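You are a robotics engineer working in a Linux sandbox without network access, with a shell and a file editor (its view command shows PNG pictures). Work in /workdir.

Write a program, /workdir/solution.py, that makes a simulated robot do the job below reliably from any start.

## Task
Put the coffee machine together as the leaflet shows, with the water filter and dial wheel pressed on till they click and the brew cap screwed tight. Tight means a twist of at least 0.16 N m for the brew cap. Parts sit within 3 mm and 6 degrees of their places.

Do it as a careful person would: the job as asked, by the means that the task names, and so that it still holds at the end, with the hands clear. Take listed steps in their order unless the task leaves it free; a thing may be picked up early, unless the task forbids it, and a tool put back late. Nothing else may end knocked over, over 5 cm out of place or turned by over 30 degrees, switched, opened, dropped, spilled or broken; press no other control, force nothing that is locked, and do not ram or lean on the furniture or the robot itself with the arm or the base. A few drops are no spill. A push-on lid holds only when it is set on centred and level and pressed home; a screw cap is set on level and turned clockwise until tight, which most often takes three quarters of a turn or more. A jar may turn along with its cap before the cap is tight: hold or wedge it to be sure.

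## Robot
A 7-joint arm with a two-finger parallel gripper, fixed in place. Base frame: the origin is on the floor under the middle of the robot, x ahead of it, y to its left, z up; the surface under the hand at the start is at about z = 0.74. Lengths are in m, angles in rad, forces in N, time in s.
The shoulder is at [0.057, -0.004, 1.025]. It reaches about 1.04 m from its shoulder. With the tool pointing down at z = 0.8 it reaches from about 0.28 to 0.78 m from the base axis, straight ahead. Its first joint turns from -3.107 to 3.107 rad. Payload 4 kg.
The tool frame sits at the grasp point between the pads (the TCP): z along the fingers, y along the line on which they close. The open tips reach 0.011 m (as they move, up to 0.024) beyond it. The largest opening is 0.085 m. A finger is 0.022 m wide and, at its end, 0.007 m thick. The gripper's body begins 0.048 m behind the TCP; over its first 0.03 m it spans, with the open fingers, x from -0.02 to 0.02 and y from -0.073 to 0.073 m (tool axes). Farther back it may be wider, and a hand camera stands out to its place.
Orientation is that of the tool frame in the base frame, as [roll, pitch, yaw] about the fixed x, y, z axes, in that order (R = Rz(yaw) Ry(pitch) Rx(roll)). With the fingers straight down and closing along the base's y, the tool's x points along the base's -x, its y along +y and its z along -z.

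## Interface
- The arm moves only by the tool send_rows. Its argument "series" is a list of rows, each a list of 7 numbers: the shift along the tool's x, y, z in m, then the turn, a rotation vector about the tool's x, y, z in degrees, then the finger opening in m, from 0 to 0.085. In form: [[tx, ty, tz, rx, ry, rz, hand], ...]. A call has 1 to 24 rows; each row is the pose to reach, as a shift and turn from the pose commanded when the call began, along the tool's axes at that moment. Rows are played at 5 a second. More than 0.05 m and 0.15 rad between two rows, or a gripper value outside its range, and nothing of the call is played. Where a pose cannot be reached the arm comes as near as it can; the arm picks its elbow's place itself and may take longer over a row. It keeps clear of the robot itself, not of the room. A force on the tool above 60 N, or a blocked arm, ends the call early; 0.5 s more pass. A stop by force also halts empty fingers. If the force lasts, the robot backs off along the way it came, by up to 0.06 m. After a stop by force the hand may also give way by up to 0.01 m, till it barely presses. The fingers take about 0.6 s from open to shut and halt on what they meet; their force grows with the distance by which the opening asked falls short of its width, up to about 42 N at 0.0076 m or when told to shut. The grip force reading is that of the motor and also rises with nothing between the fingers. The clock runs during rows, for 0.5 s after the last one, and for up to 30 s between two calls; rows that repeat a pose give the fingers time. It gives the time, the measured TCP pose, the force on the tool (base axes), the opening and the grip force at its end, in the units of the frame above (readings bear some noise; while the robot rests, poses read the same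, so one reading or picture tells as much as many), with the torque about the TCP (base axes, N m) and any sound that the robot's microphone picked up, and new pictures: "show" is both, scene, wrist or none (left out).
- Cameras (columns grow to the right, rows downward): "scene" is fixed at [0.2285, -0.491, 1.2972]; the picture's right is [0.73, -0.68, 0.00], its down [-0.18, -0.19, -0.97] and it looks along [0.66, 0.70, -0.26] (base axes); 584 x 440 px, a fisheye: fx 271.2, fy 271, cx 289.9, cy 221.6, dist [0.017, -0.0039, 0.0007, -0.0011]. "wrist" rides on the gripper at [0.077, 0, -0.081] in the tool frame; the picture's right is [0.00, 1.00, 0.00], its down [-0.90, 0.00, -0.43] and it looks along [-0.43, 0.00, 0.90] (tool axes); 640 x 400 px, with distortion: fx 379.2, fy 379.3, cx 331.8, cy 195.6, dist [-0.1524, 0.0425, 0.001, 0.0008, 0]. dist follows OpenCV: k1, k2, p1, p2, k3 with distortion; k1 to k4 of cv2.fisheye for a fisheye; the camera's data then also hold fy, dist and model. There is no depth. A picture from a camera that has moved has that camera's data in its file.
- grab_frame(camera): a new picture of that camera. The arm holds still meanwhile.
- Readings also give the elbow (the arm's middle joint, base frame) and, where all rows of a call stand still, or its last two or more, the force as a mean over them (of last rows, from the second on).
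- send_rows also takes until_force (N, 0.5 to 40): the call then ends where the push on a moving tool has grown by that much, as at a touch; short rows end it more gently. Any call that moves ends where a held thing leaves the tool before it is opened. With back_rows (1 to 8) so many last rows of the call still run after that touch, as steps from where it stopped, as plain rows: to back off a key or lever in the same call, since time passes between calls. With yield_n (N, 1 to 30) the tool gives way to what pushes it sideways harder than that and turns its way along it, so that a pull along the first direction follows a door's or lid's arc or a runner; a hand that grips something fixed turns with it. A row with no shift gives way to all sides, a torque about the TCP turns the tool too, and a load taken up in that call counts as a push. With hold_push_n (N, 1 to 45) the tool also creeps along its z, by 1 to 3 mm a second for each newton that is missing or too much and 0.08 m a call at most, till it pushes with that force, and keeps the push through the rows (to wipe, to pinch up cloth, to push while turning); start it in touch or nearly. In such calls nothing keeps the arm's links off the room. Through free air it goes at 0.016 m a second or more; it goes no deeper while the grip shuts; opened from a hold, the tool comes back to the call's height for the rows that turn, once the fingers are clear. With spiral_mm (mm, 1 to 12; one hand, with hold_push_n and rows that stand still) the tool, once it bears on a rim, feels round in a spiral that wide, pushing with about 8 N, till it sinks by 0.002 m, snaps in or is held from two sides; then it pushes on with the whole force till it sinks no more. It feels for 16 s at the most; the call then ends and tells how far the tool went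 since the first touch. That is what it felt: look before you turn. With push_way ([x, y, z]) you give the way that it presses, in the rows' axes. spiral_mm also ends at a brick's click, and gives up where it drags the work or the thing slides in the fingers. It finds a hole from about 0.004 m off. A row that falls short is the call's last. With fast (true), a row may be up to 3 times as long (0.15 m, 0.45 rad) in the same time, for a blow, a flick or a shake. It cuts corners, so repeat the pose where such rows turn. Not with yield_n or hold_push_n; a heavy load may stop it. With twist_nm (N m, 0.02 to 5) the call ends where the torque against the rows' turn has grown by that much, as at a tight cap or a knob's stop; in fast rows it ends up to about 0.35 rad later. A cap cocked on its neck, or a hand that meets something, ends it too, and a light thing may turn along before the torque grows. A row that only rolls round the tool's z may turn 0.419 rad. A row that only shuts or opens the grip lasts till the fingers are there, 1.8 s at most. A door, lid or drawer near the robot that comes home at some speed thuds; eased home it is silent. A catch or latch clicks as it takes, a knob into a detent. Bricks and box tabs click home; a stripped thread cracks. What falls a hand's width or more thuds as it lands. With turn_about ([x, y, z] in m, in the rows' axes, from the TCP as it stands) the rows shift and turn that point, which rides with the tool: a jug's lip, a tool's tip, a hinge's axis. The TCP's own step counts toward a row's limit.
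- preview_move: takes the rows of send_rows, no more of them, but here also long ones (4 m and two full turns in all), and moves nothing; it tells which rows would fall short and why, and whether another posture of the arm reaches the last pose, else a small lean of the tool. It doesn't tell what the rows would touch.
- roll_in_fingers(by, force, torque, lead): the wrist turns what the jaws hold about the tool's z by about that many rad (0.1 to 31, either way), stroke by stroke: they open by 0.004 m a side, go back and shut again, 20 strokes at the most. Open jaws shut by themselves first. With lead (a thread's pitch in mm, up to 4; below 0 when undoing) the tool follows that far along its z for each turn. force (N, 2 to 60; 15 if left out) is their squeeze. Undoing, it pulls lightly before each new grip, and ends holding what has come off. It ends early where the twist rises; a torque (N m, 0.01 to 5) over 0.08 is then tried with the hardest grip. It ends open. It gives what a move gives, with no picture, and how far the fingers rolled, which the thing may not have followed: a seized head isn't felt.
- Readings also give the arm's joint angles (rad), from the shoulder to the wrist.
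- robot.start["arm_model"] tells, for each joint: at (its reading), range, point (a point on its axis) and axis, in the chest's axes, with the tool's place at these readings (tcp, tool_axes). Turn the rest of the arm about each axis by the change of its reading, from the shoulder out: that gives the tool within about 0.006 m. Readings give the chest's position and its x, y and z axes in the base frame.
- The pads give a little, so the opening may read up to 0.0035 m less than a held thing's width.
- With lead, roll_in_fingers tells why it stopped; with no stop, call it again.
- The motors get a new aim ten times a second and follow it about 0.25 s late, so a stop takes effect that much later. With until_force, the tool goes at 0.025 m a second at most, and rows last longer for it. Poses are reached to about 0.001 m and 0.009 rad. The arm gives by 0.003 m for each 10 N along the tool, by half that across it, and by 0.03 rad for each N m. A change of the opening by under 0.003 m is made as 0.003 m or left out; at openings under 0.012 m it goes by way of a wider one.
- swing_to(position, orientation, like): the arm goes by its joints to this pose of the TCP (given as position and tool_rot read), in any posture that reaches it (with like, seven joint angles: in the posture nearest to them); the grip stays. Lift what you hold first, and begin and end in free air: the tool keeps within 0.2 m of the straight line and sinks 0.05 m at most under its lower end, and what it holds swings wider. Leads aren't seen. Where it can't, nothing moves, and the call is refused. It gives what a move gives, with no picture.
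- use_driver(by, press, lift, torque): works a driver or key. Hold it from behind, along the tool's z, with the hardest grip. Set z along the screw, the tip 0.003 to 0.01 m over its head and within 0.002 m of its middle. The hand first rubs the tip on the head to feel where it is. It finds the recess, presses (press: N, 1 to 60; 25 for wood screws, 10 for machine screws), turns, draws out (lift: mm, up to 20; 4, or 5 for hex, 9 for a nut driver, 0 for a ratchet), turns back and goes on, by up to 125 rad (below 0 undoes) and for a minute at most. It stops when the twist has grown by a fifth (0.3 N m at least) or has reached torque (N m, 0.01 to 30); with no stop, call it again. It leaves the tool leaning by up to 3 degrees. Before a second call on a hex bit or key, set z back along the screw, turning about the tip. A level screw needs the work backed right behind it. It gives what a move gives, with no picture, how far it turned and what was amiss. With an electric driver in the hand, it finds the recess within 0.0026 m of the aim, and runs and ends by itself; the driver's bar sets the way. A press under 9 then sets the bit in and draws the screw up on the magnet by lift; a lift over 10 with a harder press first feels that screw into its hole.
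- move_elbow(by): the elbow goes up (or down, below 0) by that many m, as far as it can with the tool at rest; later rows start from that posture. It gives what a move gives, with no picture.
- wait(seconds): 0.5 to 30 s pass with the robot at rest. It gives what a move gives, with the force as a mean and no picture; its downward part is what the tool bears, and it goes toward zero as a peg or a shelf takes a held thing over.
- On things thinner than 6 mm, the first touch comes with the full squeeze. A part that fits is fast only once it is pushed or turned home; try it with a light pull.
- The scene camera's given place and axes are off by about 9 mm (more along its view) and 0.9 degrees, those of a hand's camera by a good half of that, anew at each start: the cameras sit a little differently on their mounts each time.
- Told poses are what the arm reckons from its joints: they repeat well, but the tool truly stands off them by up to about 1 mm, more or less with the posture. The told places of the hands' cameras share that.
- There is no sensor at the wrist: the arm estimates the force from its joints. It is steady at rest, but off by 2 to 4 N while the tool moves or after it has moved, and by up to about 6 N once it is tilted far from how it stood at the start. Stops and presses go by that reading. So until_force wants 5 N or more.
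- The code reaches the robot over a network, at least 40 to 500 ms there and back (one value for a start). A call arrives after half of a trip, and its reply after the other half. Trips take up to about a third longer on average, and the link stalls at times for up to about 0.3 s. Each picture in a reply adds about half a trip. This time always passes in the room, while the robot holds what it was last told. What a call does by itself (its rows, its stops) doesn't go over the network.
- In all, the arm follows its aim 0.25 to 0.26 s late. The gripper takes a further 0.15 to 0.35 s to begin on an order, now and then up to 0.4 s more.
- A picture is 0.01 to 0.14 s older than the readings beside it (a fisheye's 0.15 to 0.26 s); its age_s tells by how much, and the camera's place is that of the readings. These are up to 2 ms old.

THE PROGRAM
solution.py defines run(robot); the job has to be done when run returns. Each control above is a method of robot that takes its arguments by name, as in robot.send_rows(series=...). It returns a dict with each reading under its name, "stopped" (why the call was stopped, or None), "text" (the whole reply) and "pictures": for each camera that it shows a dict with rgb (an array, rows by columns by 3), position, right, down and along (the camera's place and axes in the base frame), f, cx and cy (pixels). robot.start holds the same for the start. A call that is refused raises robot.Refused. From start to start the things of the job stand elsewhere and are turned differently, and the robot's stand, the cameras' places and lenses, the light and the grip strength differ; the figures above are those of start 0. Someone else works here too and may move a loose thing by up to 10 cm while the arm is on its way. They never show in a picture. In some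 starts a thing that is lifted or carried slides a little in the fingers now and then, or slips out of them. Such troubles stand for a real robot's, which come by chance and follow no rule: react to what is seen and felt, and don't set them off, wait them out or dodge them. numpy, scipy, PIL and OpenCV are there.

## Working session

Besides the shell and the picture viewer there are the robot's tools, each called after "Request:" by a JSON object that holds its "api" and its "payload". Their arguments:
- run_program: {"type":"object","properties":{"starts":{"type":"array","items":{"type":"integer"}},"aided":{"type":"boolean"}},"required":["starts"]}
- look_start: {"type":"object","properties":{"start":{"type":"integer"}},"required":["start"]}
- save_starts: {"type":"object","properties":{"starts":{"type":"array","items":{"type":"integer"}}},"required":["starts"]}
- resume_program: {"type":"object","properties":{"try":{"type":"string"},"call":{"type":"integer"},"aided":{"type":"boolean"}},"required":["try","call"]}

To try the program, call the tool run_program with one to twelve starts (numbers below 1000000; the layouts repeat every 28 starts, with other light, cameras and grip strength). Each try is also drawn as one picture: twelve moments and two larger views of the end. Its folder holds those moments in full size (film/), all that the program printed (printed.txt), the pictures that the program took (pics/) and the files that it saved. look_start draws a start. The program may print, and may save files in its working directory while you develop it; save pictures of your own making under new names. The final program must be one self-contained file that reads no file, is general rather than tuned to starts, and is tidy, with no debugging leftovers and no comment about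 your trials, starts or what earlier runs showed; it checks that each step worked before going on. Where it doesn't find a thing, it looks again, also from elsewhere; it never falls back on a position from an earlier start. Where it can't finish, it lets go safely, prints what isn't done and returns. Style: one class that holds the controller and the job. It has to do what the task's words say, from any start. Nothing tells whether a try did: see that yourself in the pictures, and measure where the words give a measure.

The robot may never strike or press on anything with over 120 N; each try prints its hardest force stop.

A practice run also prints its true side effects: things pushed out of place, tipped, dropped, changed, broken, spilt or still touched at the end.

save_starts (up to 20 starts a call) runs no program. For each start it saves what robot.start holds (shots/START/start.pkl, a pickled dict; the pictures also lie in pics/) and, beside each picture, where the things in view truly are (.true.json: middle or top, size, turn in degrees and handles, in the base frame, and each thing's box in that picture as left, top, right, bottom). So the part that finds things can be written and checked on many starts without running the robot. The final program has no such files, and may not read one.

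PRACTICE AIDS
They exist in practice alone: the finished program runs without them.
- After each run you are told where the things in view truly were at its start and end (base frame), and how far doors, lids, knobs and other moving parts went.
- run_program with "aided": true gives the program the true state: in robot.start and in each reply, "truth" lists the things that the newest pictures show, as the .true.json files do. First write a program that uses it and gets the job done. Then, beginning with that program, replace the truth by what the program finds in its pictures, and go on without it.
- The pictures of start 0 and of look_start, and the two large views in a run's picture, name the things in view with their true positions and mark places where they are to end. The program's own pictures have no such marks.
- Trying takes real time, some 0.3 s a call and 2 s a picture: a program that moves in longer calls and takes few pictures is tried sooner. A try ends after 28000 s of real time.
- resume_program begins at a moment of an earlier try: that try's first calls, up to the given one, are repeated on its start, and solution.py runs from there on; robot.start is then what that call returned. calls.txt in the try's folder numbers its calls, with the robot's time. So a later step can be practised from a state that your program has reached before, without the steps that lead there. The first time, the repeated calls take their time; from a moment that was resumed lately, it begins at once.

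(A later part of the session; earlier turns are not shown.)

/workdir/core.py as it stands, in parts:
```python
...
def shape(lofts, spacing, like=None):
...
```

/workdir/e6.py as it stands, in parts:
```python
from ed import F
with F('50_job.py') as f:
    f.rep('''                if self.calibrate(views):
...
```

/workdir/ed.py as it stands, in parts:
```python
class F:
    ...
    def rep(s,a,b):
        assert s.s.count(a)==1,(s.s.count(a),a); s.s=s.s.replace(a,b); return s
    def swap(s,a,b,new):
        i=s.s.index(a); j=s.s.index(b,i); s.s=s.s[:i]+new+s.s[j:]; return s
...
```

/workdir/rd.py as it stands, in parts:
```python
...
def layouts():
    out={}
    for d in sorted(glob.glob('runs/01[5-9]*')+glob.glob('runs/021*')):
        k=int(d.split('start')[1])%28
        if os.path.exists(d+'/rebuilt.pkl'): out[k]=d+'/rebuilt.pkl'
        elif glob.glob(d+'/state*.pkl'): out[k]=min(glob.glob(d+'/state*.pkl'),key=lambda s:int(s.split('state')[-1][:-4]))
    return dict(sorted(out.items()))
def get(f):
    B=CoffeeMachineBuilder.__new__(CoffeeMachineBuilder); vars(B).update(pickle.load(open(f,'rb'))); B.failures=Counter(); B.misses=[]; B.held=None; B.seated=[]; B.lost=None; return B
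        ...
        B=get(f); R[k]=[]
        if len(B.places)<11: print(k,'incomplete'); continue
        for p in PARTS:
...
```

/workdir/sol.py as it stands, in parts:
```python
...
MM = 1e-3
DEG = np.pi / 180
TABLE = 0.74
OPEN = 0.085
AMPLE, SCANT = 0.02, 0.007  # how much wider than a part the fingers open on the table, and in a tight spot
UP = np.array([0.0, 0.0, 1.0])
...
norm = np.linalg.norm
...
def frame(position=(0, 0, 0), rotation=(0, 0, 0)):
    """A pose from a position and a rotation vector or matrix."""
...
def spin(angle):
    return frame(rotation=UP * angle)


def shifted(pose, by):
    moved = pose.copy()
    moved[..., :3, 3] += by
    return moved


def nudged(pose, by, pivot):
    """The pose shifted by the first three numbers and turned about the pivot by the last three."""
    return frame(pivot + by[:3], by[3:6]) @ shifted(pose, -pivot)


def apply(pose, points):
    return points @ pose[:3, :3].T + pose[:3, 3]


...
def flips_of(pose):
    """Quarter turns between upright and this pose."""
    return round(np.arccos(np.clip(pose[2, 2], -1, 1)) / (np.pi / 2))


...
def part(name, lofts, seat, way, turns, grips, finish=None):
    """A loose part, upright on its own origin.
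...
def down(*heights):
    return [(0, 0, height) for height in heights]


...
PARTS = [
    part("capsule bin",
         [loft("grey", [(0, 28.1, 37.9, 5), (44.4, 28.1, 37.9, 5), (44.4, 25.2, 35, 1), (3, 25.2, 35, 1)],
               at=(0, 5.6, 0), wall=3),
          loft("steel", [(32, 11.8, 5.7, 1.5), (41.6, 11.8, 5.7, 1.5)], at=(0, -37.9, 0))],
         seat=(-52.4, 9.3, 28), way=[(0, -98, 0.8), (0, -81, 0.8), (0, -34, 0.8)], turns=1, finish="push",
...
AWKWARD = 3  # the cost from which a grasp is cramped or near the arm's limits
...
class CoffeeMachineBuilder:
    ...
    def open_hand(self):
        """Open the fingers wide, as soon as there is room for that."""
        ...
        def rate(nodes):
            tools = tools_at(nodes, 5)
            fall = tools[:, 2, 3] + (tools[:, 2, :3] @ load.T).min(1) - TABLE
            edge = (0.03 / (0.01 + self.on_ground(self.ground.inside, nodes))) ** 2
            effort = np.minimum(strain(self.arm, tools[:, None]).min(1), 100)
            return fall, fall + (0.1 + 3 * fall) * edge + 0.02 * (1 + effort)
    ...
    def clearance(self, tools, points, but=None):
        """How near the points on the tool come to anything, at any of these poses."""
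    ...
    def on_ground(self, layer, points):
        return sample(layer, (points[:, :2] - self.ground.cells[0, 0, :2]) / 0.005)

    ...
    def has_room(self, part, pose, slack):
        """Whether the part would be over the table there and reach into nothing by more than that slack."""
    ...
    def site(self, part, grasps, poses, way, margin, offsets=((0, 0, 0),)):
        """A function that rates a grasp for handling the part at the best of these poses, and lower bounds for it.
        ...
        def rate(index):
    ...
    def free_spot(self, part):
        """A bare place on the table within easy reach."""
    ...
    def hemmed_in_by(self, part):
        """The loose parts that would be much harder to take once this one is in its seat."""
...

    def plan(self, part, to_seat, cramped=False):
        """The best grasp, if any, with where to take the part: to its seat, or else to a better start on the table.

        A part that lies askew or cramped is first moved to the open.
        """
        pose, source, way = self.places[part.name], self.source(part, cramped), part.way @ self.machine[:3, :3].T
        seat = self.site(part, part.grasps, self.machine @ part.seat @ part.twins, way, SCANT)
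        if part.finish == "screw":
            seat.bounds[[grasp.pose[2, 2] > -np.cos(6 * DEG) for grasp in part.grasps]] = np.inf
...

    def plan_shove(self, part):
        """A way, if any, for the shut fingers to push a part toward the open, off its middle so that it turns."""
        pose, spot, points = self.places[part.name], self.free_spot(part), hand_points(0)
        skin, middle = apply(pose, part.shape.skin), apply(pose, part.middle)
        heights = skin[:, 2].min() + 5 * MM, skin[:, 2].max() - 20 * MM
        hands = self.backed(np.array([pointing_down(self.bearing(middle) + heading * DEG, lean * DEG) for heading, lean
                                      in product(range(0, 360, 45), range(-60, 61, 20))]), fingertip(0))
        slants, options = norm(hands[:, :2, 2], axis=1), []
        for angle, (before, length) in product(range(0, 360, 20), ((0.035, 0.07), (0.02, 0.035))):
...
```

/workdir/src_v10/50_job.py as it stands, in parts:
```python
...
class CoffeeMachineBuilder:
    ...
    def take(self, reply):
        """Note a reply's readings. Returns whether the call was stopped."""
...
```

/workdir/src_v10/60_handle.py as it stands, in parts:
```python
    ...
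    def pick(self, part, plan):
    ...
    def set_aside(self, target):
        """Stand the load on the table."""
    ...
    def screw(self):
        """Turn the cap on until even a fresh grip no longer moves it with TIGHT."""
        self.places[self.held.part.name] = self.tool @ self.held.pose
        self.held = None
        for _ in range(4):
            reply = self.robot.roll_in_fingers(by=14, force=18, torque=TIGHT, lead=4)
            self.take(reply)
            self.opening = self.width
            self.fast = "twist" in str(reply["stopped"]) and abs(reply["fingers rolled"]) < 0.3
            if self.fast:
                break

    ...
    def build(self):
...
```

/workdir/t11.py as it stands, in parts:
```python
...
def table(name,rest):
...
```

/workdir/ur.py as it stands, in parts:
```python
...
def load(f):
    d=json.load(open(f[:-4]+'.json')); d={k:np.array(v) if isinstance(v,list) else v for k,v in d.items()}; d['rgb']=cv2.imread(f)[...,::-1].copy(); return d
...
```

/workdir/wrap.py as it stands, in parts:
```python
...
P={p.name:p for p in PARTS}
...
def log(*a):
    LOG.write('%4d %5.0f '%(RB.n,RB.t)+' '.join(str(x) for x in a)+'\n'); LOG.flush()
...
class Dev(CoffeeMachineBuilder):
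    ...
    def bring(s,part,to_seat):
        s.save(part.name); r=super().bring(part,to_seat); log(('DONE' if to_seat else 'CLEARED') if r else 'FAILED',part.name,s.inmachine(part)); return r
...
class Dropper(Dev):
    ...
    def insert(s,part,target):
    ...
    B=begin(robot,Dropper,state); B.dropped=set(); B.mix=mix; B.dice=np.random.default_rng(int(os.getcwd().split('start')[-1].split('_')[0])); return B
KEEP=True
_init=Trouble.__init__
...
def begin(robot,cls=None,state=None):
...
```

```bash
cd /workdir; cat ed.py; grep -n 'def plan(' src/*.py; cat > e1.py <<'E'
from ed import F
with F('50_job.py') as f:
    f.swap('    def plan(self, part, to_seat, cramped=False):','    def plan_shove(self, part):','''    def transfer(self, part, source, targets):
        """The cheapest grasp that serves at the source and at one of the targets, each given with a cost of its own."""
        costs = [grasp.cost + 0.4 * self.failures[id(grasp)] for grasp in part.grasps]
        options = [(detour + cost + target.bounds[index], index, target)
                   for detour, target in targets for index, cost in enumerate(costs)]
        best = Bag(cost=np.inf, site=None)
        for bound, index, target in sorted(options, key=lambda option: option[0] + source.bounds[option[1]]):
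            if bound + source.bounds[index] >= best.cost:
                break
            if bound + source.rate(index).cost < best.cost:
                cost = bound - target.bounds[index] + source.rate(index).cost + target.rate(index).cost
                if cost < best.cost:
                    best = Bag(cost=cost, grasp=part.grasps[index], source=source.rate(index),
                               target=target.rate(index), site=target)
        return best

    def plan(self, part, to_seat, cramped=False):
        """The best grasp, if any, with where to take the part: to its seat, or else to a better start on the table.

        There it is either turned more upright, or laid as the next grasp likes it best.
        A part that lies askew or cramped is not taken straight to its seat.
        """
        pose, source, way = self.places[part.name], self.source(part, cramped), part.way @ self.machine[:3, :3].T
        seat = self.site(part, part.grasps, self.machine @ part.seat @ part.twins, way, SCANT)
        if part.finish == "screw":
            seat.bounds[[grasp.pose[2, 2] > -np.cos(6 * DEG) for grasp in part.grasps]] = np.inf
        flips, spot = flips_of(pose), self.free_spot(part)
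        stages = [(rest.flips, self.stage(part, part.grasps, rest, spot)) for rest in part.rests if rest.flips <= flips]
        onward = [(0, seat)] + [(REGRASP + 3 * level, stage) for level, stage in stages if level < flips]
        targets = onward[int(cramped or not to_seat or 0.07 < norm(pose[:2, 2]) < 0.997):]
        best = self.transfer(part, source, targets)
        if best.cost > AWKWARD:
            for stage in (stage for level, stage in stages if level == flips):
                then = self.transfer(part, stage, onward)
                targets.append((REGRASP + min(then.cost, 15) + 3, stage))
                if then.site:
                    ready = self.site(part, part.grasps, then.source.pose @ part.twins, then.source.way, AMPLE)
                    targets.append((REGRASP + then.cost, ready))
            best = self.transfer(part, source, targets)
        best.direct = best.site is seat
        return best if best.site else None

''')
    f.rep('WELLS = ','REGRASP = 2  # the cost of setting a part down and taking it anew\nWELLS = ')
E
python3 e1.py && python3 build.py && grep -n 'return None' -A2 sol.py | tail -5
cat > loop.py <<'E'
"""ideal execution of plans for parts at home or fallen anyhow: does it end at the seat?"""
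from rd import *
mode=sys.argv[1]; a,b=map(int,sys.argv[2].split('/')); dice=np.random.default_rng(a+100)
def chain(B,p,to_seat=True):
    out=[]
    for _ in range(7):
        pl=B.plan(p,to_seat) or B.plan(p,to_seat,cramped=True)
        if not pl: return out+['NONE']
        out.append('%d:s%.1f/t%.1f'%(flips_of(B.places[p.name]),pl.source.cost,pl.target.cost))
        if pl.direct: return out
        B.places[p.name]=nudged(pl.target.pose,np.array([*dice.normal(0,.003,2),0,0,0,dice.normal(0,.06)]),apply(pl.target.pose,p.middle))
        if not to_seat: return out
    return out+['LOOP']
L=layouts()
if mode=='home':
    for k,f in list(L.items())[a::b]:
        B=get(f); t0=time.process_time(); o=[]
        if len(B.places)<11: print(k,'incomplete'); continue
        for p in PARTS:
            for q in B.hemmed_in_by(p): o.append('clear '+q.name+str(chain(B,q,False)))
            c=chain(B,p)
            if len(c)>1 or c[-1]=='NONE': o.append(p.name+str(c))
            B.seated.append(p)
        print(k,'%.0fs'%(time.process_time()-t0),*o,flush=True)
else:
    cases=[(p,r) for p in PARTS for r in p.rests]*int(sys.argv[3])
    for p,r in cases[a::b]:
        while True:
            k=dice.choice(list(L)); B=get(L[k])
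            if len(B.places)<11: continue
            for q in PARTS[:PARTS.index(p)]: B.places.pop(q.name); B.seated.append(q)
            u=dice.random(); an=dice.uniform(0,6.283); m=(1-u)*apply(B.places[p.name],p.middle)+u*apply(B.machine@p.seat,p.middle)+dice.uniform(.03,.1)*np.array([np.cos(an),np.sin(an),0])
            pose=frame((*m[:2],TABLE))@spin(dice.uniform(0,6.283))@r.pose; sk=apply(pose,p.shape.skin)
            if B.clearance([np.eye(4)],sk+UP*.012,p)>.005 and B.has_room(p,pose,MM) and B.on_ground(B.ground.inside,sk).min()>0: break
        B.places[p.name]=pose; t0=time.process_time(); c=chain(B,p)
        print(k,p.name,np.round(r.pose[2,:3]).astype(int),*c,'%.0fs'%(time.process_time()-t0),flush=True)
E
export OMP_NUM_THREADS=1; (timeout 560 python3 loop.py fell 0/2 2 > l0.txt 2>&1 &); timeout 560 python3 loop.py fell 1/2 2 > l1.txt 2>&1; sleep 5; sort -k2,3 l0.txt l1.txt
```

```text
class F:
    def __init__(s,name): s.p='/workdir/src/'+name if name[0].isdigit() else name; s.s=open(s.p).read()
    def rep(s,a,b):
        assert s.s.count(a)==1,(s.s.count(a),a); s.s=s.s.replace(a,b); return s
    def swap(s,a,b,new):
        i=s.s.index(a); j=s.s.index(b,i); s.s=s.s[:i]+new+s.s[j:]; return s
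    def __enter__(s): return s
    def __exit__(s,e,*a):
        if not e: open(s.p,'w').write(s.s)
src/50_job.py:648:    def plan(self, part, to_seat, cramped=False):
1176-        best = fits[np.argmax([near * found.rank / (1 + 60 / found.count) for near, found in zip(nearness, fits)])]
--
1422:        return None
1423-    # ------------------------------------------------------------ handling
1424-
14 brew cap [ 0  0 -1] 2:s1.5/t1.2 1:s1.2/t1.2 0:s0.0/t0.4 6s
18 brew cap [-1  0  0] 1:s2.7/t0.0 1:s1.2/t1.2 0:s0.0/t0.4 5s
22 brew cap [0 0 1] 0:s0.1/t0.4 2s
4 brew cap [ 0  0 -1] 2:s1.5/t1.2 1:s0.0/t0.0 1:s1.2/t1.2 0:s0.0/t0.4 6s
4 brew cap [0 0 1] 0:s0.0/t0.4 3s
18 brew chamber [0 0 1] 0:s0.0/t0.6 14s
18 brew chamber [0 0 1] 0:s0.2/t0.6 12s
26 brew chamber [ 0  0 -1] 2:s1.3/t1.3 1:s2.0/t1.2 0:s0.0/t0.6 27s
7 brew chamber [ 0  0 -1] 2:s1.3/t1.3 1:s0.9/t3.3 0:s0.0/t0.6 26s
7 brew chamber [-1  0  0] 1:s1.5/t1.2 0:s0.0/t0.6 22s
0 capsule bin [ 0 -1  0] 1:s0.0/t0.0 1:s1.2/t1.3 0:s0.0/t3.1 24s
1 capsule bin [0 1 0] 1:s0.7/t0.5 1:s1.2/t1.3 0:s0.0/t1.2 7s
12 capsule bin [0 0 1] 0:s0.1/t0.2 0s
13 capsule bin [1 0 0] 1:s2.0/t1.2 0:s0.3/t0.2 4s
17 capsule bin [ 0  0 -1] 2:s0.8/t2.1 1:s1.2/t1.3 0:s0.0/t2.0 9s
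17 capsule bin [ 0 -1  0] 1:s1.3/t1.3 0:s0.0/t2.0 5s
20 capsule bin [ 0  0 -1] 2:s1.6/t1.2 1:s1.2/t1.3 0:s0.0/t1.1 9s
22 capsule bin [-1  0  0] 1:s1.4/t1.2 0:s0.0/t2.4 5s
26 capsule bin [0 1 0] 1:s0.0/t0.0 1:s1.2/t1.3 0:s0.0/t0.3 5s
27 capsule bin [1 0 0] NONE 6s
4 capsule bin [0 0 1] 0:s0.6/t0.3 1s
9 capsule bin [-1  0  0] 1:s2.2/t1.2 0:s0.0/t0.4 7s
22 coffee capsule [ 0  0 -1] 2:s1.5/t1.5 1:s0.1/t0.1 1:s1.5/t1.7 0:s0.1/t1.2 17s
27 coffee capsule [0 0 1] 0:s0.2/t1.2 6s
7 coffee capsule [-1  0  0] 1:s1.9/t3.0 0:s0.1/t1.2 11s
8 coffee capsule [-1  0  0] 1:s1.0/t3.0 0:s0.1/t1.2 11s
11 coffee spout [1 0 0] 1:s0.1/t0.1 1:s1.0/t2.2 0:s0.2/t0.6 8s
14 coffee spout [-1  0  0] 1:s1.0/t2.2 0:s0.2/t0.6 5s
20 coffee spout [ 0  0 -1] 2:s1.6/t3.4 1:s1.0/t2.2 0:s0.0/t0.6 8s
22 coffee spout [-1  0  0] 1:s3.7/t2.0 1:s1.0/t2.2 0:s0.0/t0.6 7s
4 coffee spout [ 0  0 -1] 2:s1.6/t3.4 1:s2.0/t1.3 0:s0.0/t0.6 8s
8 coffee spout [0 0 1] 0:s0.0/t0.6 2s
11 dial wheel [-1  0  0] 1:s0.3/t0.0 1:s2.7/t1.9 6s
18 dial wheel [-1  0  0] 1:s0.4/t0.1 1:s2.6/t1.9 6s
25 dial wheel [ 0  0 -1] 2:s2.7/t1.5 1:s0.1/t0.1 1:s0.1/t0.1 1:s3.1/t1.9 13s
7 dial wheel [0 0 1] 0:s0.3/t0.3 5s
8 dial wheel [ 0  0 -1] 2:s1.2/t2.6 1:s2.8/t1.9 6s
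8 dial wheel [0 0 1] 0:s0.3/t0.3 6s
0 drip cup [ 0  0 -1] 2:s1.1/t2.2 1:s1.5/t1.9 4s
13 drip cup [1 0 0] 1:s0.0/t0.0 1:s1.2/t1.7 5s
14 drip cup [1 0 0] 1:s2.0/t0.0 1:s1.2/t1.9 4s
15 drip cup [0 0 1] 0:s0.2/t0.6 2s
16 drip cup [-1  0  0] 1:s1.9/t1.4 0:s0.0/t0.3 4s
17 drip cup [0 0 1] 0:s0.4/t1.1 26s
21 drip cup [ 0  0 -1] 2:s1.6/t2.2 1:s1.2/t1.4 0:s0.0/t2.1 9s
22 drip cup [-1  0  0] 1:s1.8/t1.9 2s
15 drip grid [ 0  0 -1] 2:s0.4/t0.3 2:s0.3/t0.3 2:s0.3/t0.3 2:s0.3/t0.3 2:s0.3/t0.3 2:s0.3/t0.3 2:s0.3/t0.3 LOOP 6s
16 drip grid [0 0 1] 0:s0.5/t1.6 3s
19 drip grid [0 0 1] 0:s0.5/t1.8 3s
5 drip grid [ 0  0 -1] 2:s0.6/t0.3 2:s0.3/t0.3 2:s0.3/t0.3 2:s0.3/t0.3 2:s0.3/t0.3 2:s0.3/t0.3 2:s0.3/t0.3 LOOP 7s
1 tank lid [ 0  0 -1] 2:s0.1/t0.1 2:s0.1/t0.1 2:s0.1/t0.1 2:s0.1/t0.1 2:s0.1/t0.1 2:s0.1/t0.1 2:s0.1/t0.1 LOOP 3s
22 tank lid [ 0  0 -1] 2:s0.1/t0.1 2:s0.1/t0.1 2:s0.1/t0.1 2:s0.1/t0.1 2:s0.1/t0.1 2:s0.1/t0.1 2:s0.1/t0.1 LOOP 4s
5 tank lid [0 0 1] 0:s0.1/t0.2 0s
9 tank lid [0 0 1] 0:s0.3/t0.2 0s
11 water filter [-1  0  0] 1:s1.6/t1.2 0:s0.0/t0.2 11s
12 water filter [-1  0  0] 1:s1.7/t1.2 0:s0.0/t0.2 12s
16 water filter [0 0 1] 0:s0.0/t0.2 4s
9 water filter [0 0 1] 0:s0.0/t0.2 3s
0 water tank [0 1 0] NONE 0s
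11 water tank [-1  0  0] 1:s0.0/t0.0 1:s1.2/t1.3 0s
11 water tank [0 0 1] 0:s0.0/t0.1 0s
22 water tank [0 0 1] 0:s0.0/t0.1 0s
23 water tank [ 0  0 -1] 2:s2.4/t2.4 2:s2.4/t2.4 2:s2.4/t2.4 2:s2.4/t2.4 2:s2.4/t2.4 2:s2.4/t2.4 2:s2.4/t2.4 LOOP 3s
26 water tank [ 0  0 -1] 2:s2.6/t2.4 2:s2.4/t2.4 2:s2.5/t2.4 2:s2.4/t2.4 2:s2.4/t2.4 2:s2.4/t2.4 2:s2.4/t2.4 LOOP 2s
9 water tank [-1  0  0] 1:s0.0/t0.0 1:s1.2/t1.3 1s
9 water tank [0 1 0] 1:s1.3/t3.1 1s
```

```bash
cd /workdir; grep -hE 'DROP|slipped out' runs/*/log.txt | wc -l; for p in 'drip grid' 'tank lid' 'water tank'; do echo "== $p"; for f in runs/*/log.txt; do awk -v P="$p" -v F=$f '/== STATE/{cur=$0} (/DROP/||/slipped out/)&&index(cur,P){pend=1} pend&&/located/&&index($0,P){match($0,/tilt[0-9]+/); printf "%s ", substr($0,RSTART+4,RLENGTH-4); pend=0}' $f; done; echo; done
```

```text
195
== drip grid
0 0 0 0 0 0 0 6 0 5 6 0 0 0 0 0 0 0 19 0 
== tank lid
0 0 0 0 0 44 0 14 0 0 20 0 0 0 21 0 0 0 0 0 
== water tank
0 0  90 65 90 0 0 0 21 0 0 0 0 
```

```bash
cd /workdir; export OMP_NUM_THREADS=1; (timeout 570 python3 loop.py home 0/2 > h0.txt 2>&1 &); timeout 570 python3 loop.py home 1/2 > h1.txt 2>&1; sleep 3; sort -n h0.txt h1.txt
```

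```text
0 117s water filter['1:s1.6/t1.2', '0:s0.0/t0.2']
1 82s water filter['1:s0.1/t0.1', '1:s1.6/t1.2', '0:s0.0/t0.2']
2 incomplete
3 44s water filter['1:s0.9/t2.1', '0:s0.0/t0.2']
4 73s drip grid['0:s0.9/t0.9', '0:s0.5/t1.6'] water filter['1:s1.6/t1.2', '0:s0.0/t0.2']
5 109s water filter['1:s0.8/t2.1', '0:s0.0/t0.2']
7 44s water filter['1:s1.6/t1.2', '0:s0.0/t0.2'] brew cap['0:s0.3/t0.3', '0:s0.0/t0.4']
8 43s water filter['1:s1.6/t1.2', '0:s0.0/t0.2']
9 48s water filter['1:s1.6/t1.2', '0:s0.0/t0.2']
10 58s water filter['1:s1.8/t1.2', '0:s0.0/t0.2']
11 110s water filter['1:s0.1/t0.1', '1:s1.6/t1.2', '0:s0.0/t0.2']
12 44s water filter['1:s0.1/t0.1', '1:s1.6/t1.2', '0:s0.0/t0.2']
13 59s water filter['1:s1.6/t1.2', '0:s0.0/t0.2']
14 83s water filter['1:s1.6/t1.2', '0:s0.0/t0.2']
15 51s water filter['1:s1.6/t1.2', '0:s0.0/t0.2']
16 55s water filter['1:s1.6/t1.2', '0:s0.0/t0.2']
```

```bash
cd /workdir; cat > e2.py <<'E'
from ed import F
with F('50_job.py') as f:
    f.rep('''targets.append((REGRASP + min(then.cost, 15) + 3, stage))''','''targets.append((3 * REGRASP + min(then.cost, 15), stage))''')
    f.rep('''targets.append((REGRASP + then.cost, ready))''','''targets.append((2 * REGRASP + then.cost, ready))''')
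    f.rep('if best.cost > AWKWARD:','if best.cost > 2 * REGRASP:')
E
python3 e2.py; tail -c 200 src/50_job.py | cat -A | tail -3; head -3 src/60_handle.py; cat build.py; grep -hE 'plan w' runs/0{19,21,25,26,33}_*/log.txt runs/01[5-8]_*/log.txt 2>/dev/null | grep -v STAGE | awk '{for(i=1;i<=NF;i++){if($i~/^s[0-9]/)s=substr($i,2); if($i~/^t[0-9]/)t=substr($i,2); if($i~/^g[0-9]/)g=substr($i,2)} print int(s+t+g)}' | sort -n | uniq -c
```

```text
                    and self.clearance(line(start, end), points, part) > 3 * MM):$
                return option$
        return None$
    # ------------------------------------------------------------ handling

    def pick(self, part, plan):
import glob
open('/workdir/sol.py','w').write(''.join(open(f).read() for f in sorted(glob.glob('/workdir/src/[0-9]*.py'))).rstrip()+'\n')
    236 0
    236 1
     97 2
     42 3
     22 4
      8 5
      2 6
```

```bash
cd /workdir; printf '\n' >> src/50_job.py; python3 build.py; cat > solution.py <<'E'
import sys, pickle, glob
sys.path.insert(0,'/workdir')
import wrap
def run(robot):
    B=wrap.begin(robot,state='/workdir/runs/033_start87317/state206.pkl')
    B.take(robot.start); B.opening=B.width
    p=wrap.P['dial wheel']
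    B.places[p.name]=pickle.load(open('/workdir/runs/033_start87317/view302.pkl','rb'))['places'][p.name]
    print(B.bring(p,True))
E
sed -n '296,300p' runs/033_start87317/calls.txt | cut -c1-100; grep -B8 -A12 'missed it' runs/033_start320/log.txt | cut -c1-170; echo; awk '/STATE tank lid/{p=1} /STATE brew chamber/{p=0} p' runs/033_start203/log.txt | grep -v road | cut -c1-170
```

```text
296 670.4 s send_rows
297 672.3 s send_rows
298 681.5 s swing_to
299 682.8 s send_rows
300 682.9 s grab_frame
  97   210   load same [-0.9 0.6] t-1.9 e0.33>0.34 err[-0.4 -0.4 -0.1] yaw0.1 tilt0
  97   210   letgo at [1.4 -0.7 0.0][0.1 0.2 -0.2] F [-0.8 1.8 0.1]
 101   216   machine seen [1.3 -0.4 0.5][-0.1 0.0 -0.1] e0.62 n364 
 101   216   check drip cup [-0.1 -0.2 0.6] [-0.4 0.6 -0.7] e0.62 c0.88 n357 calls2 True TRUE c[-53 -67 23] exp[-52 -67 23] ft[7 39] yaw179 tilt0
 101   216 DONE drip cup TRUE c[-53 -67 23] exp[-52 -67 23] ft[7 39] yaw179 tilt0
 101   216 == STATE drip grid
 109   240 located drip grid [114 670 740] up0 err[0.6 0.2 0.4] yaw-0.3 tilt0 e0.89 c0.93
 109   240 plan w58 lean-0 at[0 0 6] g0.6 s0.5 t1.6 4s
 119   270 !! TROUBLE the fingers missed it in pick < pick < bring
 132   309   SEEK [23 713 747] up1 e0.85 c0.94 r0.71 true [23 712 747] 0  8s
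 132   309 located drip grid [23 713 740] up1 err[0.3 0.7 0.1] yaw-0.0 tilt0 e0.85 c0.94
 132   309 plan w58 lean5 at[0 0 6] g0.6 s1.1 t1.8 3s
 140   334 picked width 58.0 force 42.7
 140   334   road n36 28 25 25 25 55 54 25 25 25 25 63 63
 144   346   load same [0.1 -0.1] t0.3 e0.92>0.92 err[-0.5 0.6 0.4] yaw-0.7 tilt1
 144   346   machine seen [0.9 -1.0 0.7][-0.0 -0.1 -0.1] e0.64 n291 
 146   351   advance short -1.1 off [0.1 0.1 -1.1] F [0.3 1.0 0.3]
 147   351   load same [0.1 -0.0] t0.2 e0.92>0.92 err[-0.8 1.1 0.5] yaw0.3 tilt0
 147   351   letgo at [0.7 -0.7 1.0][-0.3 -0.5 180.0] F [0.3 1.0 0.3]
 151   357   machine seen [0.8 -1.1 0.2][0.0 -0.1 0.1] e0.67 n470 
 153   360   machine seen [1.3 -1.3 0.4][0.0 0.2 -0.0] e0.68 n1073 

 259   540 == STATE tank lid
 266   554 located tank lid [523 53 740] up0 err[-0.2 0.1 0.6] yaw-0.2 tilt0 e0.67 c0.97
 266   554 plan w14 lean-0 at[0 -0 12] g0.3 s0.1 t0.2 0s
 274   567 picked width 14.0 force 40.1
 278   578   load SLID [-0.2 6.2] t-0.4 e0.30>0.67 err[-0.1 -0.5 0.7] yaw0.6 tilt0
 278   578 !! TROUBLE it has slid in the fingers in insert < bring < bring
 280   585   > send_rows stopped=stopped in row 24: the held thing left the tool; the command {} F [1.4, -0.3, 1.8] at [0.5796, 0.2553, 0.8081]
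 280   585 !! TROUBLE it slipped out of the fingers in take < follow < move
 288   607   SEEK [589 300 753] up0 e0.77 c0.98 r0.76 true [589 301 752] 0  11s
 299   650   SEEK [589 300 753] up0 e0.73 c0.98 r0.72 true [589 301 752] 0  11s
 299   650 located tank lid [589 300 740] up0 err[0.0 -0.7 0.6] yaw-0.4 tilt0 e0.73 c0.98
 299   650 plan w14 lean5 at[-0 -0 12] g0.3 s0.2 t0.2 0s
 309   680 picked width 14.0 force 40.0
 312   684   load SLID [0.2 3.9] t-1.9 e0.33>0.66 err[0.1 0.2 1.2] yaw0.5 tilt1
 312   684 !! TROUBLE it has slid in the fingers in insert < bring < bring
 316   692   load SLID [0.5 -0.5] t1.8 e0.68>0.69 err[-0.2 -0.9 0.9] yaw0.0 tilt2
 318   697   > send_rows stopped=stopped in row 14: the force on the tool changed by as much  {} F [0.7, 1.1, 1.0] at [0.606, 0.2, 0.7818]
 318   697   advance short 4.4 off [0.3 0.0 4.4] F [0.7 1.1 1.0]
 318   697   letgo at [221.5 -118.8 -114.6][0.2 0.5 34.9] F [0.7 1.1 1.0]
 329   720 located tank lid [605 200 740] up0 err[0.3 -0.8 0.6] yaw0.2 tilt0 e0.73 c0.98
 329   720 plan w14 lean-5 at[0 -0 12] g0.3 s0.2 t0.2 0s
 334   733 !! TROUBLE it is no longer where it was in pick < pick < bring
 343   753   inspect failed tank lid e0.12 c0.27
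 349   767   SEEK [581 245 753] up0 e0.76 c0.97 r0.74 true [580 246 752] 0  11s
 360   802   SEEK [580 246 753] up0 e0.76 c0.98 r0.75 true [580 246 752] 0  11s
 360   802 located tank lid [580 246 740] up0 err[0.3 -0.3 0.6] yaw0.4 tilt0 e0.76 c0.98
 360   802 plan w14 lean-0 at[0 0 16] g0.6 s0.0 t0.1 0s
 370   832   > send_rows stopped=stopped in row 6: the held thing left the tool; the commande {} F [0.1, 0.2, 0.0] at [0.5812, 0.2461, 0.8043]
 370   832 !! TROUBLE it slipped out of the fingers in take < follow < pick
 378   853   SEEK [580 246 753] up0 e0.77 c0.98 r0.75 true [580 247 752] 0  14s
 389   891   SEEK [580 246 753] up0 e0.74 c0.98 r0.73 true [580 247 752] 0  10s
 389   891 located tank lid [580 246 740] up0 err[0.2 -0.7 0.6] yaw0.3 tilt0 e0.74 c0.98
 389   891 plan w14 lean5 at[0 0 16] g0.6 s0.1 t0.1 0s
 399   920 picked width 14.0 force 40.0
 402   926   load same [-0.4 0.8] t-0.5 e0.65>0.65 err[0.9 -1.3 -0.2] yaw0.2 tilt1
 402   926   machine seen [-0.3 0.4 0.7][-0.0 0.0 0.0] e0.53 n447 
 407   934   advance short -0.4 off [0.4 0.4 -0.4] F [1.2 0.0 0.7]
 408   934   load same [-0.4 0.6] t-0.9 e0.69>0.69 err[1.5 -0.9 0.9] yaw0.2 tilt0
 408   934   letgo at [-0.0 1.0 0.3][-0.1 -0.2 0.1] F [1.2 0.0 0.7]
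 412   940   machine seen [-0.1 0.3 0.3][-0.0 -0.0 -0.0] e0.68 n662 
 412   940   check tank lid [-0.8 1.5 -0.5] [-0.2 0.7 -0.3] e0.78 c0.87 n291 calls2 True TRUE c[59 73 128] exp[59 72 129] ft[116 141] yaw-180 tilt0
 412   940 DONE tank lid TRUE c[59 73 128] exp[59 72 129] ft[116 141] yaw-180 tilt0
```

Request:
{"api": "resume_program", "payload": {"try": "033_start87317", "call": 298, "aided": true}}

```text
start 87317: the program ran to its end; ended at 686 s after 14 calls; force stops 0; side effects: none; picture: runs/034_start87317/film.png
truly, at the start (base frame, m): coffee machine middle [0.437, 0.273, 0.811], turned 130.0 degrees; capsule bin middle [0.16, 0.401, 0.762], turned -87.0 degrees; drip cup middle [0.318, 0.427, 0.756], turned -29.0 degrees; drip grid middle [0.241, 0.597, 0.747], turned -134.0 degrees; water tank middle [0.607, 0.153, 0.797], turned 138.0 degrees; tank lid middle [0.728, 0.032, 0.752], turned -69.0 degrees; brew chamber middle [0.198, 0.734, 0.764], turned -147.0 degrees; coffee capsule middle [0.163, 0.521, 0.755], turned 159.0 degrees; coffee spout middle [0.798, 0.229, 0.756], turned 7.0 degrees; water filter middle [0.634, 0.367, 0.758], turned 174.0 degrees; brew cap middle [0.237, 0.477, 0.766], turned 118.0 degrees; dial wheel middle [0.554, 0.037, 0.749], turned 151.0 degrees
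truly, at the end (base frame, m): coffee machine middle [0.437, 0.273, 0.811], turned 130.0 degrees; drip cup middle [0.522, 0.277, 0.763], turned -50.0 degrees; drip grid middle [0.521, 0.277, 0.78], turned 130.0 degrees; water tank middle [0.607, 0.153, 0.797], turned 138.0 degrees; tank lid middle [0.728, 0.032, 0.752], turned -69.0 degrees; brew chamber middle [0.198, 0.734, 0.764], turned -147.0 degrees; coffee capsule middle [0.163, 0.521, 0.755], turned 159.0 degrees; coffee spout middle [0.798, 0.229, 0.756], turned 7.0 degrees; water filter middle [0.634, 0.367, 0.758], turned 174.0 degrees; brew cap middle [0.237, 0.477, 0.766], turned 118.0 degrees; dial wheel middle [0.746, 0.163, 0.749], turned 117.0 degrees
dial wheel: 0.0853 is not a number from 0 to 0.085
dial wheel: 0.0853 is not a number from 0 to 0.085
dial wheel: 0.0853 is not a number from 0 to 0.085
dial wheel: 0.0853 is not a number from 0 to 0.085
dial wheel: 0.0853 is not a number from 0 to 0.085
dial wheel: 0.0853 is not a number from 0 to 0.085
dial wheel: 0.0853 is not a number from 0 to 0.085
dial wheel: 0.0853 is not a number from 0 to 0.085
dial wheel: 0.0853 is not a number from 0 to 0.085
dial wheel: 0.0853 is not a number from 0 to 0.085
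dial wheel: 0.0853 is not a number from 0 to 0.085
dial wheel: 0.0853 is not a number from 0 to 0.085
dial wheel: 0.0853 is not a number from 0 to 0.085
dial wheel: 0.0853 is not a number from 0 to 0.085
False
```

```bash
cd /workdir; cat > e3.py <<'E'
from ed import F
with F('60_handle.py') as f:
    f.rep('self.opening = self.width\n','self.opening = min(self.width, OPEN)\n')
with F('wrap.py') as f:
    f.rep('KEEP=True','''class Tipper(Dev):
    """lays parts on a side or upside down first"""
    def tip(s,part):
        levels=sorted({r.flips for r in part.rests}-{0})
        if 1 not in levels: return
        for level in [1,1] if s.dice.random()<.5 or 2 not in levels or part.name=='water tank' else [1,2]:
            s.open_hand()
            if not s.locate(part): return
            spot=s.free_spot(part); src=s.source(part); rests=[r for r in part.rests if r.flips==level]
            for _ in range(12):
                r=rests[s.dice.integers(len(rests))]
                pl=s.transfer(part,src,[(0,s.site(part,part.grasps,frame(spot)@spin(s.dice.uniform(0,6.283))@r.pose@part.twins,np.array(down(.02,0)),AMPLE))])
                if pl.cost<8: break
            else: log('TIP none',part.name,level); return
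            s.pick(part,pl); s.set_aside(pl.target); log('TIPPED',part.name,level,f(pl.target.pose[:3,2],1))
    def bring(s,part,to_seat):
        if to_seat:
            s.lost,s.misses=None,[]
            try: s.tip(part)
            except Trouble: log('TIP trouble')
            s.hide=not s.held
        return super().bring(part,to_seat)
    def locate(s,part):
        if getattr(s,'hide',False):
            s.hide=False; s.lost=shifted(s.places.pop(part.name) if part.name in s.places else s.lost,np.array([*s.dice.normal(0,.02,2),.03]))
        return super().locate(part)
def tipper(robot):
    B=begin(robot,Tipper); B.dice=np.random.default_rng(int(os.getcwd().split('start')[-1].split('_')[0])); return B
KEEP=True''')
E
python3 e3.py; python3 build.py; cat > solution.py <<'E'
import sys
sys.path.insert(0,'/workdir')
import wrap
def run(robot):
    wrap.tipper(robot).build()
E
df -h /workdir | tail -1
```

```text
/dev/vda        252G   18G   64G  22% /
```

Request:
{"api": "run_program", "payload": {"starts": [87317,304,300,346], "aided": true}}

```text
start 87317: the program crashed; ended at 1331 s after 557 calls; force stops 0; side effects: none; picture: runs/035_start87317/film.png
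truly, at the start (base frame, m): coffee machine middle [0.437, 0.273, 0.811], turned 130.0 degrees; capsule bin middle [0.16, 0.401, 0.762], turned -87.0 degrees; drip cup middle [0.318, 0.427, 0.756], turned -29.0 degrees; drip grid middle [0.241, 0.597, 0.747], turned -134.0 degrees; water tank middle [0.607, 0.153, 0.797], turned 138.0 degrees; tank lid middle [0.728, 0.032, 0.752], turned -69.0 degrees; brew chamber middle [0.198, 0.734, 0.764], turned -147.0 degrees; coffee capsule middle [0.163, 0.521, 0.755], turned 159.0 degrees; coffee spout middle [0.798, 0.229, 0.756], turned 7.0 degrees; water filter middle [0.634, 0.367, 0.758], turned 174.0 degrees; brew cap middle [0.237, 0.477, 0.766], turned 118.0 degrees; dial wheel middle [0.554, 0.037, 0.749], turned 151.0 degrees
truly, at the end (base frame, m): coffee machine middle [0.437, 0.273, 0.811], turned 130.0 degrees; drip cup middle [0.521, 0.277, 0.763], turned -50.0 degrees; drip grid middle [0.521, 0.277, 0.78], turned 131.0 degrees; water tank middle [0.344, 0.272, 0.804], turned -50.0 degrees; tank lid middle [0.728, 0.032, 0.752], turned -69.0 degrees; brew chamber middle [0.198, 0.734, 0.764], turned -147.0 degrees; coffee capsule middle [0.163, 0.521, 0.755], turned 159.0 degrees; coffee spout middle [0.798, 0.229, 0.756], turned 7.0 degrees; water filter middle [0.64, 0.334, 0.758], turned -93.0 degrees; brew cap middle [0.237, 0.477, 0.766], turned 118.0 degrees; dial wheel middle [0.439, 0.357, 0.78], turned -110.0 degrees; leaflet middle [0.445, 0.773, 0.873], turned -58.0 degrees
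Traceback (most recent call last):
  File "solution.py", line 5, in run
    wrap.tipper(robot).build()
    ~~~~~~~~~~~~~~~~~~~~~~~~^^
  File "/workdir/sol.py", line 1692, in build
    if not self.bring(part, to_seat=True):
           ~~~~~~~~~~^^^^^^^^^^^^^^^^^^^^
  File "/workdir/wrap.py", line 162, in bring
    return super().bring(part,to_seat)
           ~~~~~~~~~~~~~^^^^^^^^^^^^^^
  File "/workdir/wrap.py", line 111, in bring
    s.save(part.name); r=super().bring(part,to_seat); log(('DONE' if to_seat else 'CLEARED') if r else 'FAILED',part.name,s.inmachine(part)); return r
                         ~~~~~~~~~~~~~^^^^^^^^^^^^^^
  File "/workdir/sol.py", line 1650, in bring
    if len(self.misses) > 14 or not self.locate(part):
                                    ~~~~~~~~~~~^^^^^^
  File "/workdir/wrap.py", line 165, in locate
    s.hide=False; s.lost=shifted(s.places.pop(part.name) if part.name in s.places else s.lost,np.array([*s.dice.normal(0,.02,2),.03]))
                         ~~~~~~~^^^^^^^^^^^^^^^^^^^^^^^^^^^^^^^^^^^^^^^^^^^^^^^^^^^^^^^^^^^^^^^^^^^^^^^^^^^^^^^^^^^^^^^^^^^^^^^^^^^^^^
  File "/workdir/sol.py", line 51, in shifted
    moved = pose.copy()
            ^^^^^^^^^
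AttributeError: 'NoneType' object has no attribute 'copy'

start 304: the program ran to its end; ended at 2865 s after 1216 calls; force stops 0; side effects: none; picture: runs/035_start304/film.png
truly, at the start (base frame, m): coffee machine middle [0.507, -0.044, 0.811], turned 1.0 degrees; capsule bin middle [0.486, 0.169, 0.762], turned -70.0 degrees; drip cup middle [0.614, 0.192, 0.756], turned 78.0 degrees; drip grid middle [0.557, 0.401, 0.747], turned 139.0 degrees; water tank middle [0.378, -0.235, 0.797], turned 39.0 degrees; tank lid middle [0.578, -0.262, 0.752], turned 157.0 degrees; brew chamber middle [0.405, 0.395, 0.764], turned 8.0 degrees; coffee capsule middle [0.348, 0.286, 0.755], turned 3.0 degrees; coffee spout middle [0.384, -0.388, 0.756], turned -112.0 degrees; water filter middle [0.598, -0.412, 0.758], turned 89.0 degrees; brew cap middle [0.683, -0.023, 0.766], turned -3.0 degrees; dial wheel middle [0.339, 0.007, 0.749], turned 107.0 degrees
truly, at the end (base frame, m): coffee machine middle [0.511, 0.03, 0.811], turned 3.0 degrees; drip grid middle [0.462, -0.041, 0.78], turned 4.0 degrees; water tank middle [0.565, 0.106, 0.804], turned 4.0 degrees; tank lid middle [0.565, 0.105, 0.868], turned -176.0 degrees; coffee spout middle [0.461, -0.007, 0.874], turned 3.0 degrees; water filter middle [0.565, 0.106, 0.801], turned -69.0 degrees; brew cap middle [0.455, 0.096, 0.901], turned -18.0 degrees; dial wheel middle [0.577, -0.022, 0.78], turned -116.0 degrees
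coffee spout: the hand met something
coffee spout: the hand met something
coffee spout: the hand met something
coffee spout: the machine is not where it was
The coffee machine is put together.

start 300: the program ran to its end; ended at 3105 s after 1249 calls; force stops 0; side effects: none; picture: runs/035_start300/film.png
truly, at the start (base frame, m): coffee machine middle [0.481, 0.05, 0.811], turned -98.0 degrees; capsule bin middle [0.358, 0.432, 0.762], turned 166.0 degrees; drip cup middle [0.619, 0.239, 0.756], turned -105.0 degrees; drip grid middle [0.407, 0.275, 0.747], turned -138.0 degrees; water tank middle [0.614, -0.366, 0.797], turned -154.0 degrees; tank lid middle [0.513, -0.176, 0.752], turned 46.0 degrees; brew chamber middle [0.488, 0.372, 0.764], turned -62.0 degrees; coffee capsule middle [0.61, 0.358, 0.755], turned 88.0 degrees; coffee spout middle [0.413, -0.368, 0.756], turned -179.0 degrees; water filter middle [0.383, -0.245, 0.758], turned -50.0 degrees; brew cap middle [0.71, 0.007, 0.766], turned 131.0 degrees; dial wheel middle [0.309, 0.049, 0.749], turned 18.0 degrees
truly, at the end (base frame, m): coffee machine middle [0.481, 0.05, 0.811], turned -98.0 degrees; capsule bin middle [0.497, 0.1, 0.79], turned -98.0 degrees; drip cup middle [0.422, 0.111, 0.763], turned -98.0 degrees; drip grid middle [0.422, 0.11, 0.78], turned -98.0 degrees; water tank middle [0.544, -0.018, 0.804], turned -98.0 degrees; tank lid middle [0.544, -0.018, 0.868], turned -98.0 degrees; coffee spout middle [0.455, 0.106, 0.874], turned -98.0 degrees; water filter middle [0.544, -0.018, 0.801], turned 179.0 degrees; brew cap middle [0.557, 0.091, 0.901], turned -143.0 degrees; dial wheel middle [0.416, -0.005, 0.78], turned -44.0 degrees
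drip cup: the fingers missed it
drip cup: the fingers missed it
water tank: it would not go in
The coffee machine is put together.

start 346: the program ran to its end; ended at 3733 s after 1586 calls; force stops 0; side effects: none; picture: runs/035_start346/film.png
truly, at the start (base frame, m): coffee machine middle [0.379, 0.365, 0.811], turned -46.0 degrees; capsule bin middle [0.356, 0.631, 0.762], turned -73.0 degrees; drip cup middle [0.239, 0.58, 0.756], turned -171.0 degrees; drip grid middle [0.457, 0.556, 0.747], turned 162.0 degrees; water tank middle [0.603, 0.429, 0.797], turned 69.0 degrees; tank lid middle [0.537, 0.259, 0.752], turned 162.0 degrees; brew chamber middle [0.006, 0.754, 0.764], turned -40.0 degrees; coffee capsule middle [0.128, 0.713, 0.755], turned 135.0 degrees; coffee spout middle [0.726, 0.183, 0.756], turned -16.0 degrees; water filter middle [0.622, 0.176, 0.758], turned -140.0 degrees; brew cap middle [0.186, 0.472, 0.766], turned -122.0 degrees; dial wheel middle [0.536, 0.132, 0.749], turned -122.0 degrees
truly, at the end (base frame, m): coffee machine middle [0.379, 0.365, 0.811], turned -46.0 degrees; capsule bin middle [0.349, 0.409, 0.79], turned -46.0 degrees; drip cup middle [0.294, 0.356, 0.763], turned -46.0 degrees; drip grid middle [0.295, 0.356, 0.78], turned 134.0 degrees; water tank middle [0.472, 0.372, 0.804], turned 134.0 degrees; tank lid middle [0.471, 0.371, 0.868], turned -46.0 degrees; coffee spout middle [0.319, 0.379, 0.874], turned -46.0 degrees; water filter middle [0.472, 0.372, 0.801], turned 29.0 degrees; brew cap middle [0.394, 0.451, 0.901], turned 49.0 degrees; dial wheel middle [0.382, 0.281, 0.78], turned 75.0 degrees
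capsule bin: it is no longer where it was
capsule bin: it has slid in the fingers
drip cup: it would not go in
drip cup: it has slid in the fingers
drip grid: it has slid in the fingers
dial wheel: the hand met something
water filter: it has slid in the fingers
brew chamber: it slipped out of the fingers
coffee capsule: it slipped out of the fingers
coffee spout: it slipped out of the fingers
The coffee machine is put together.
```

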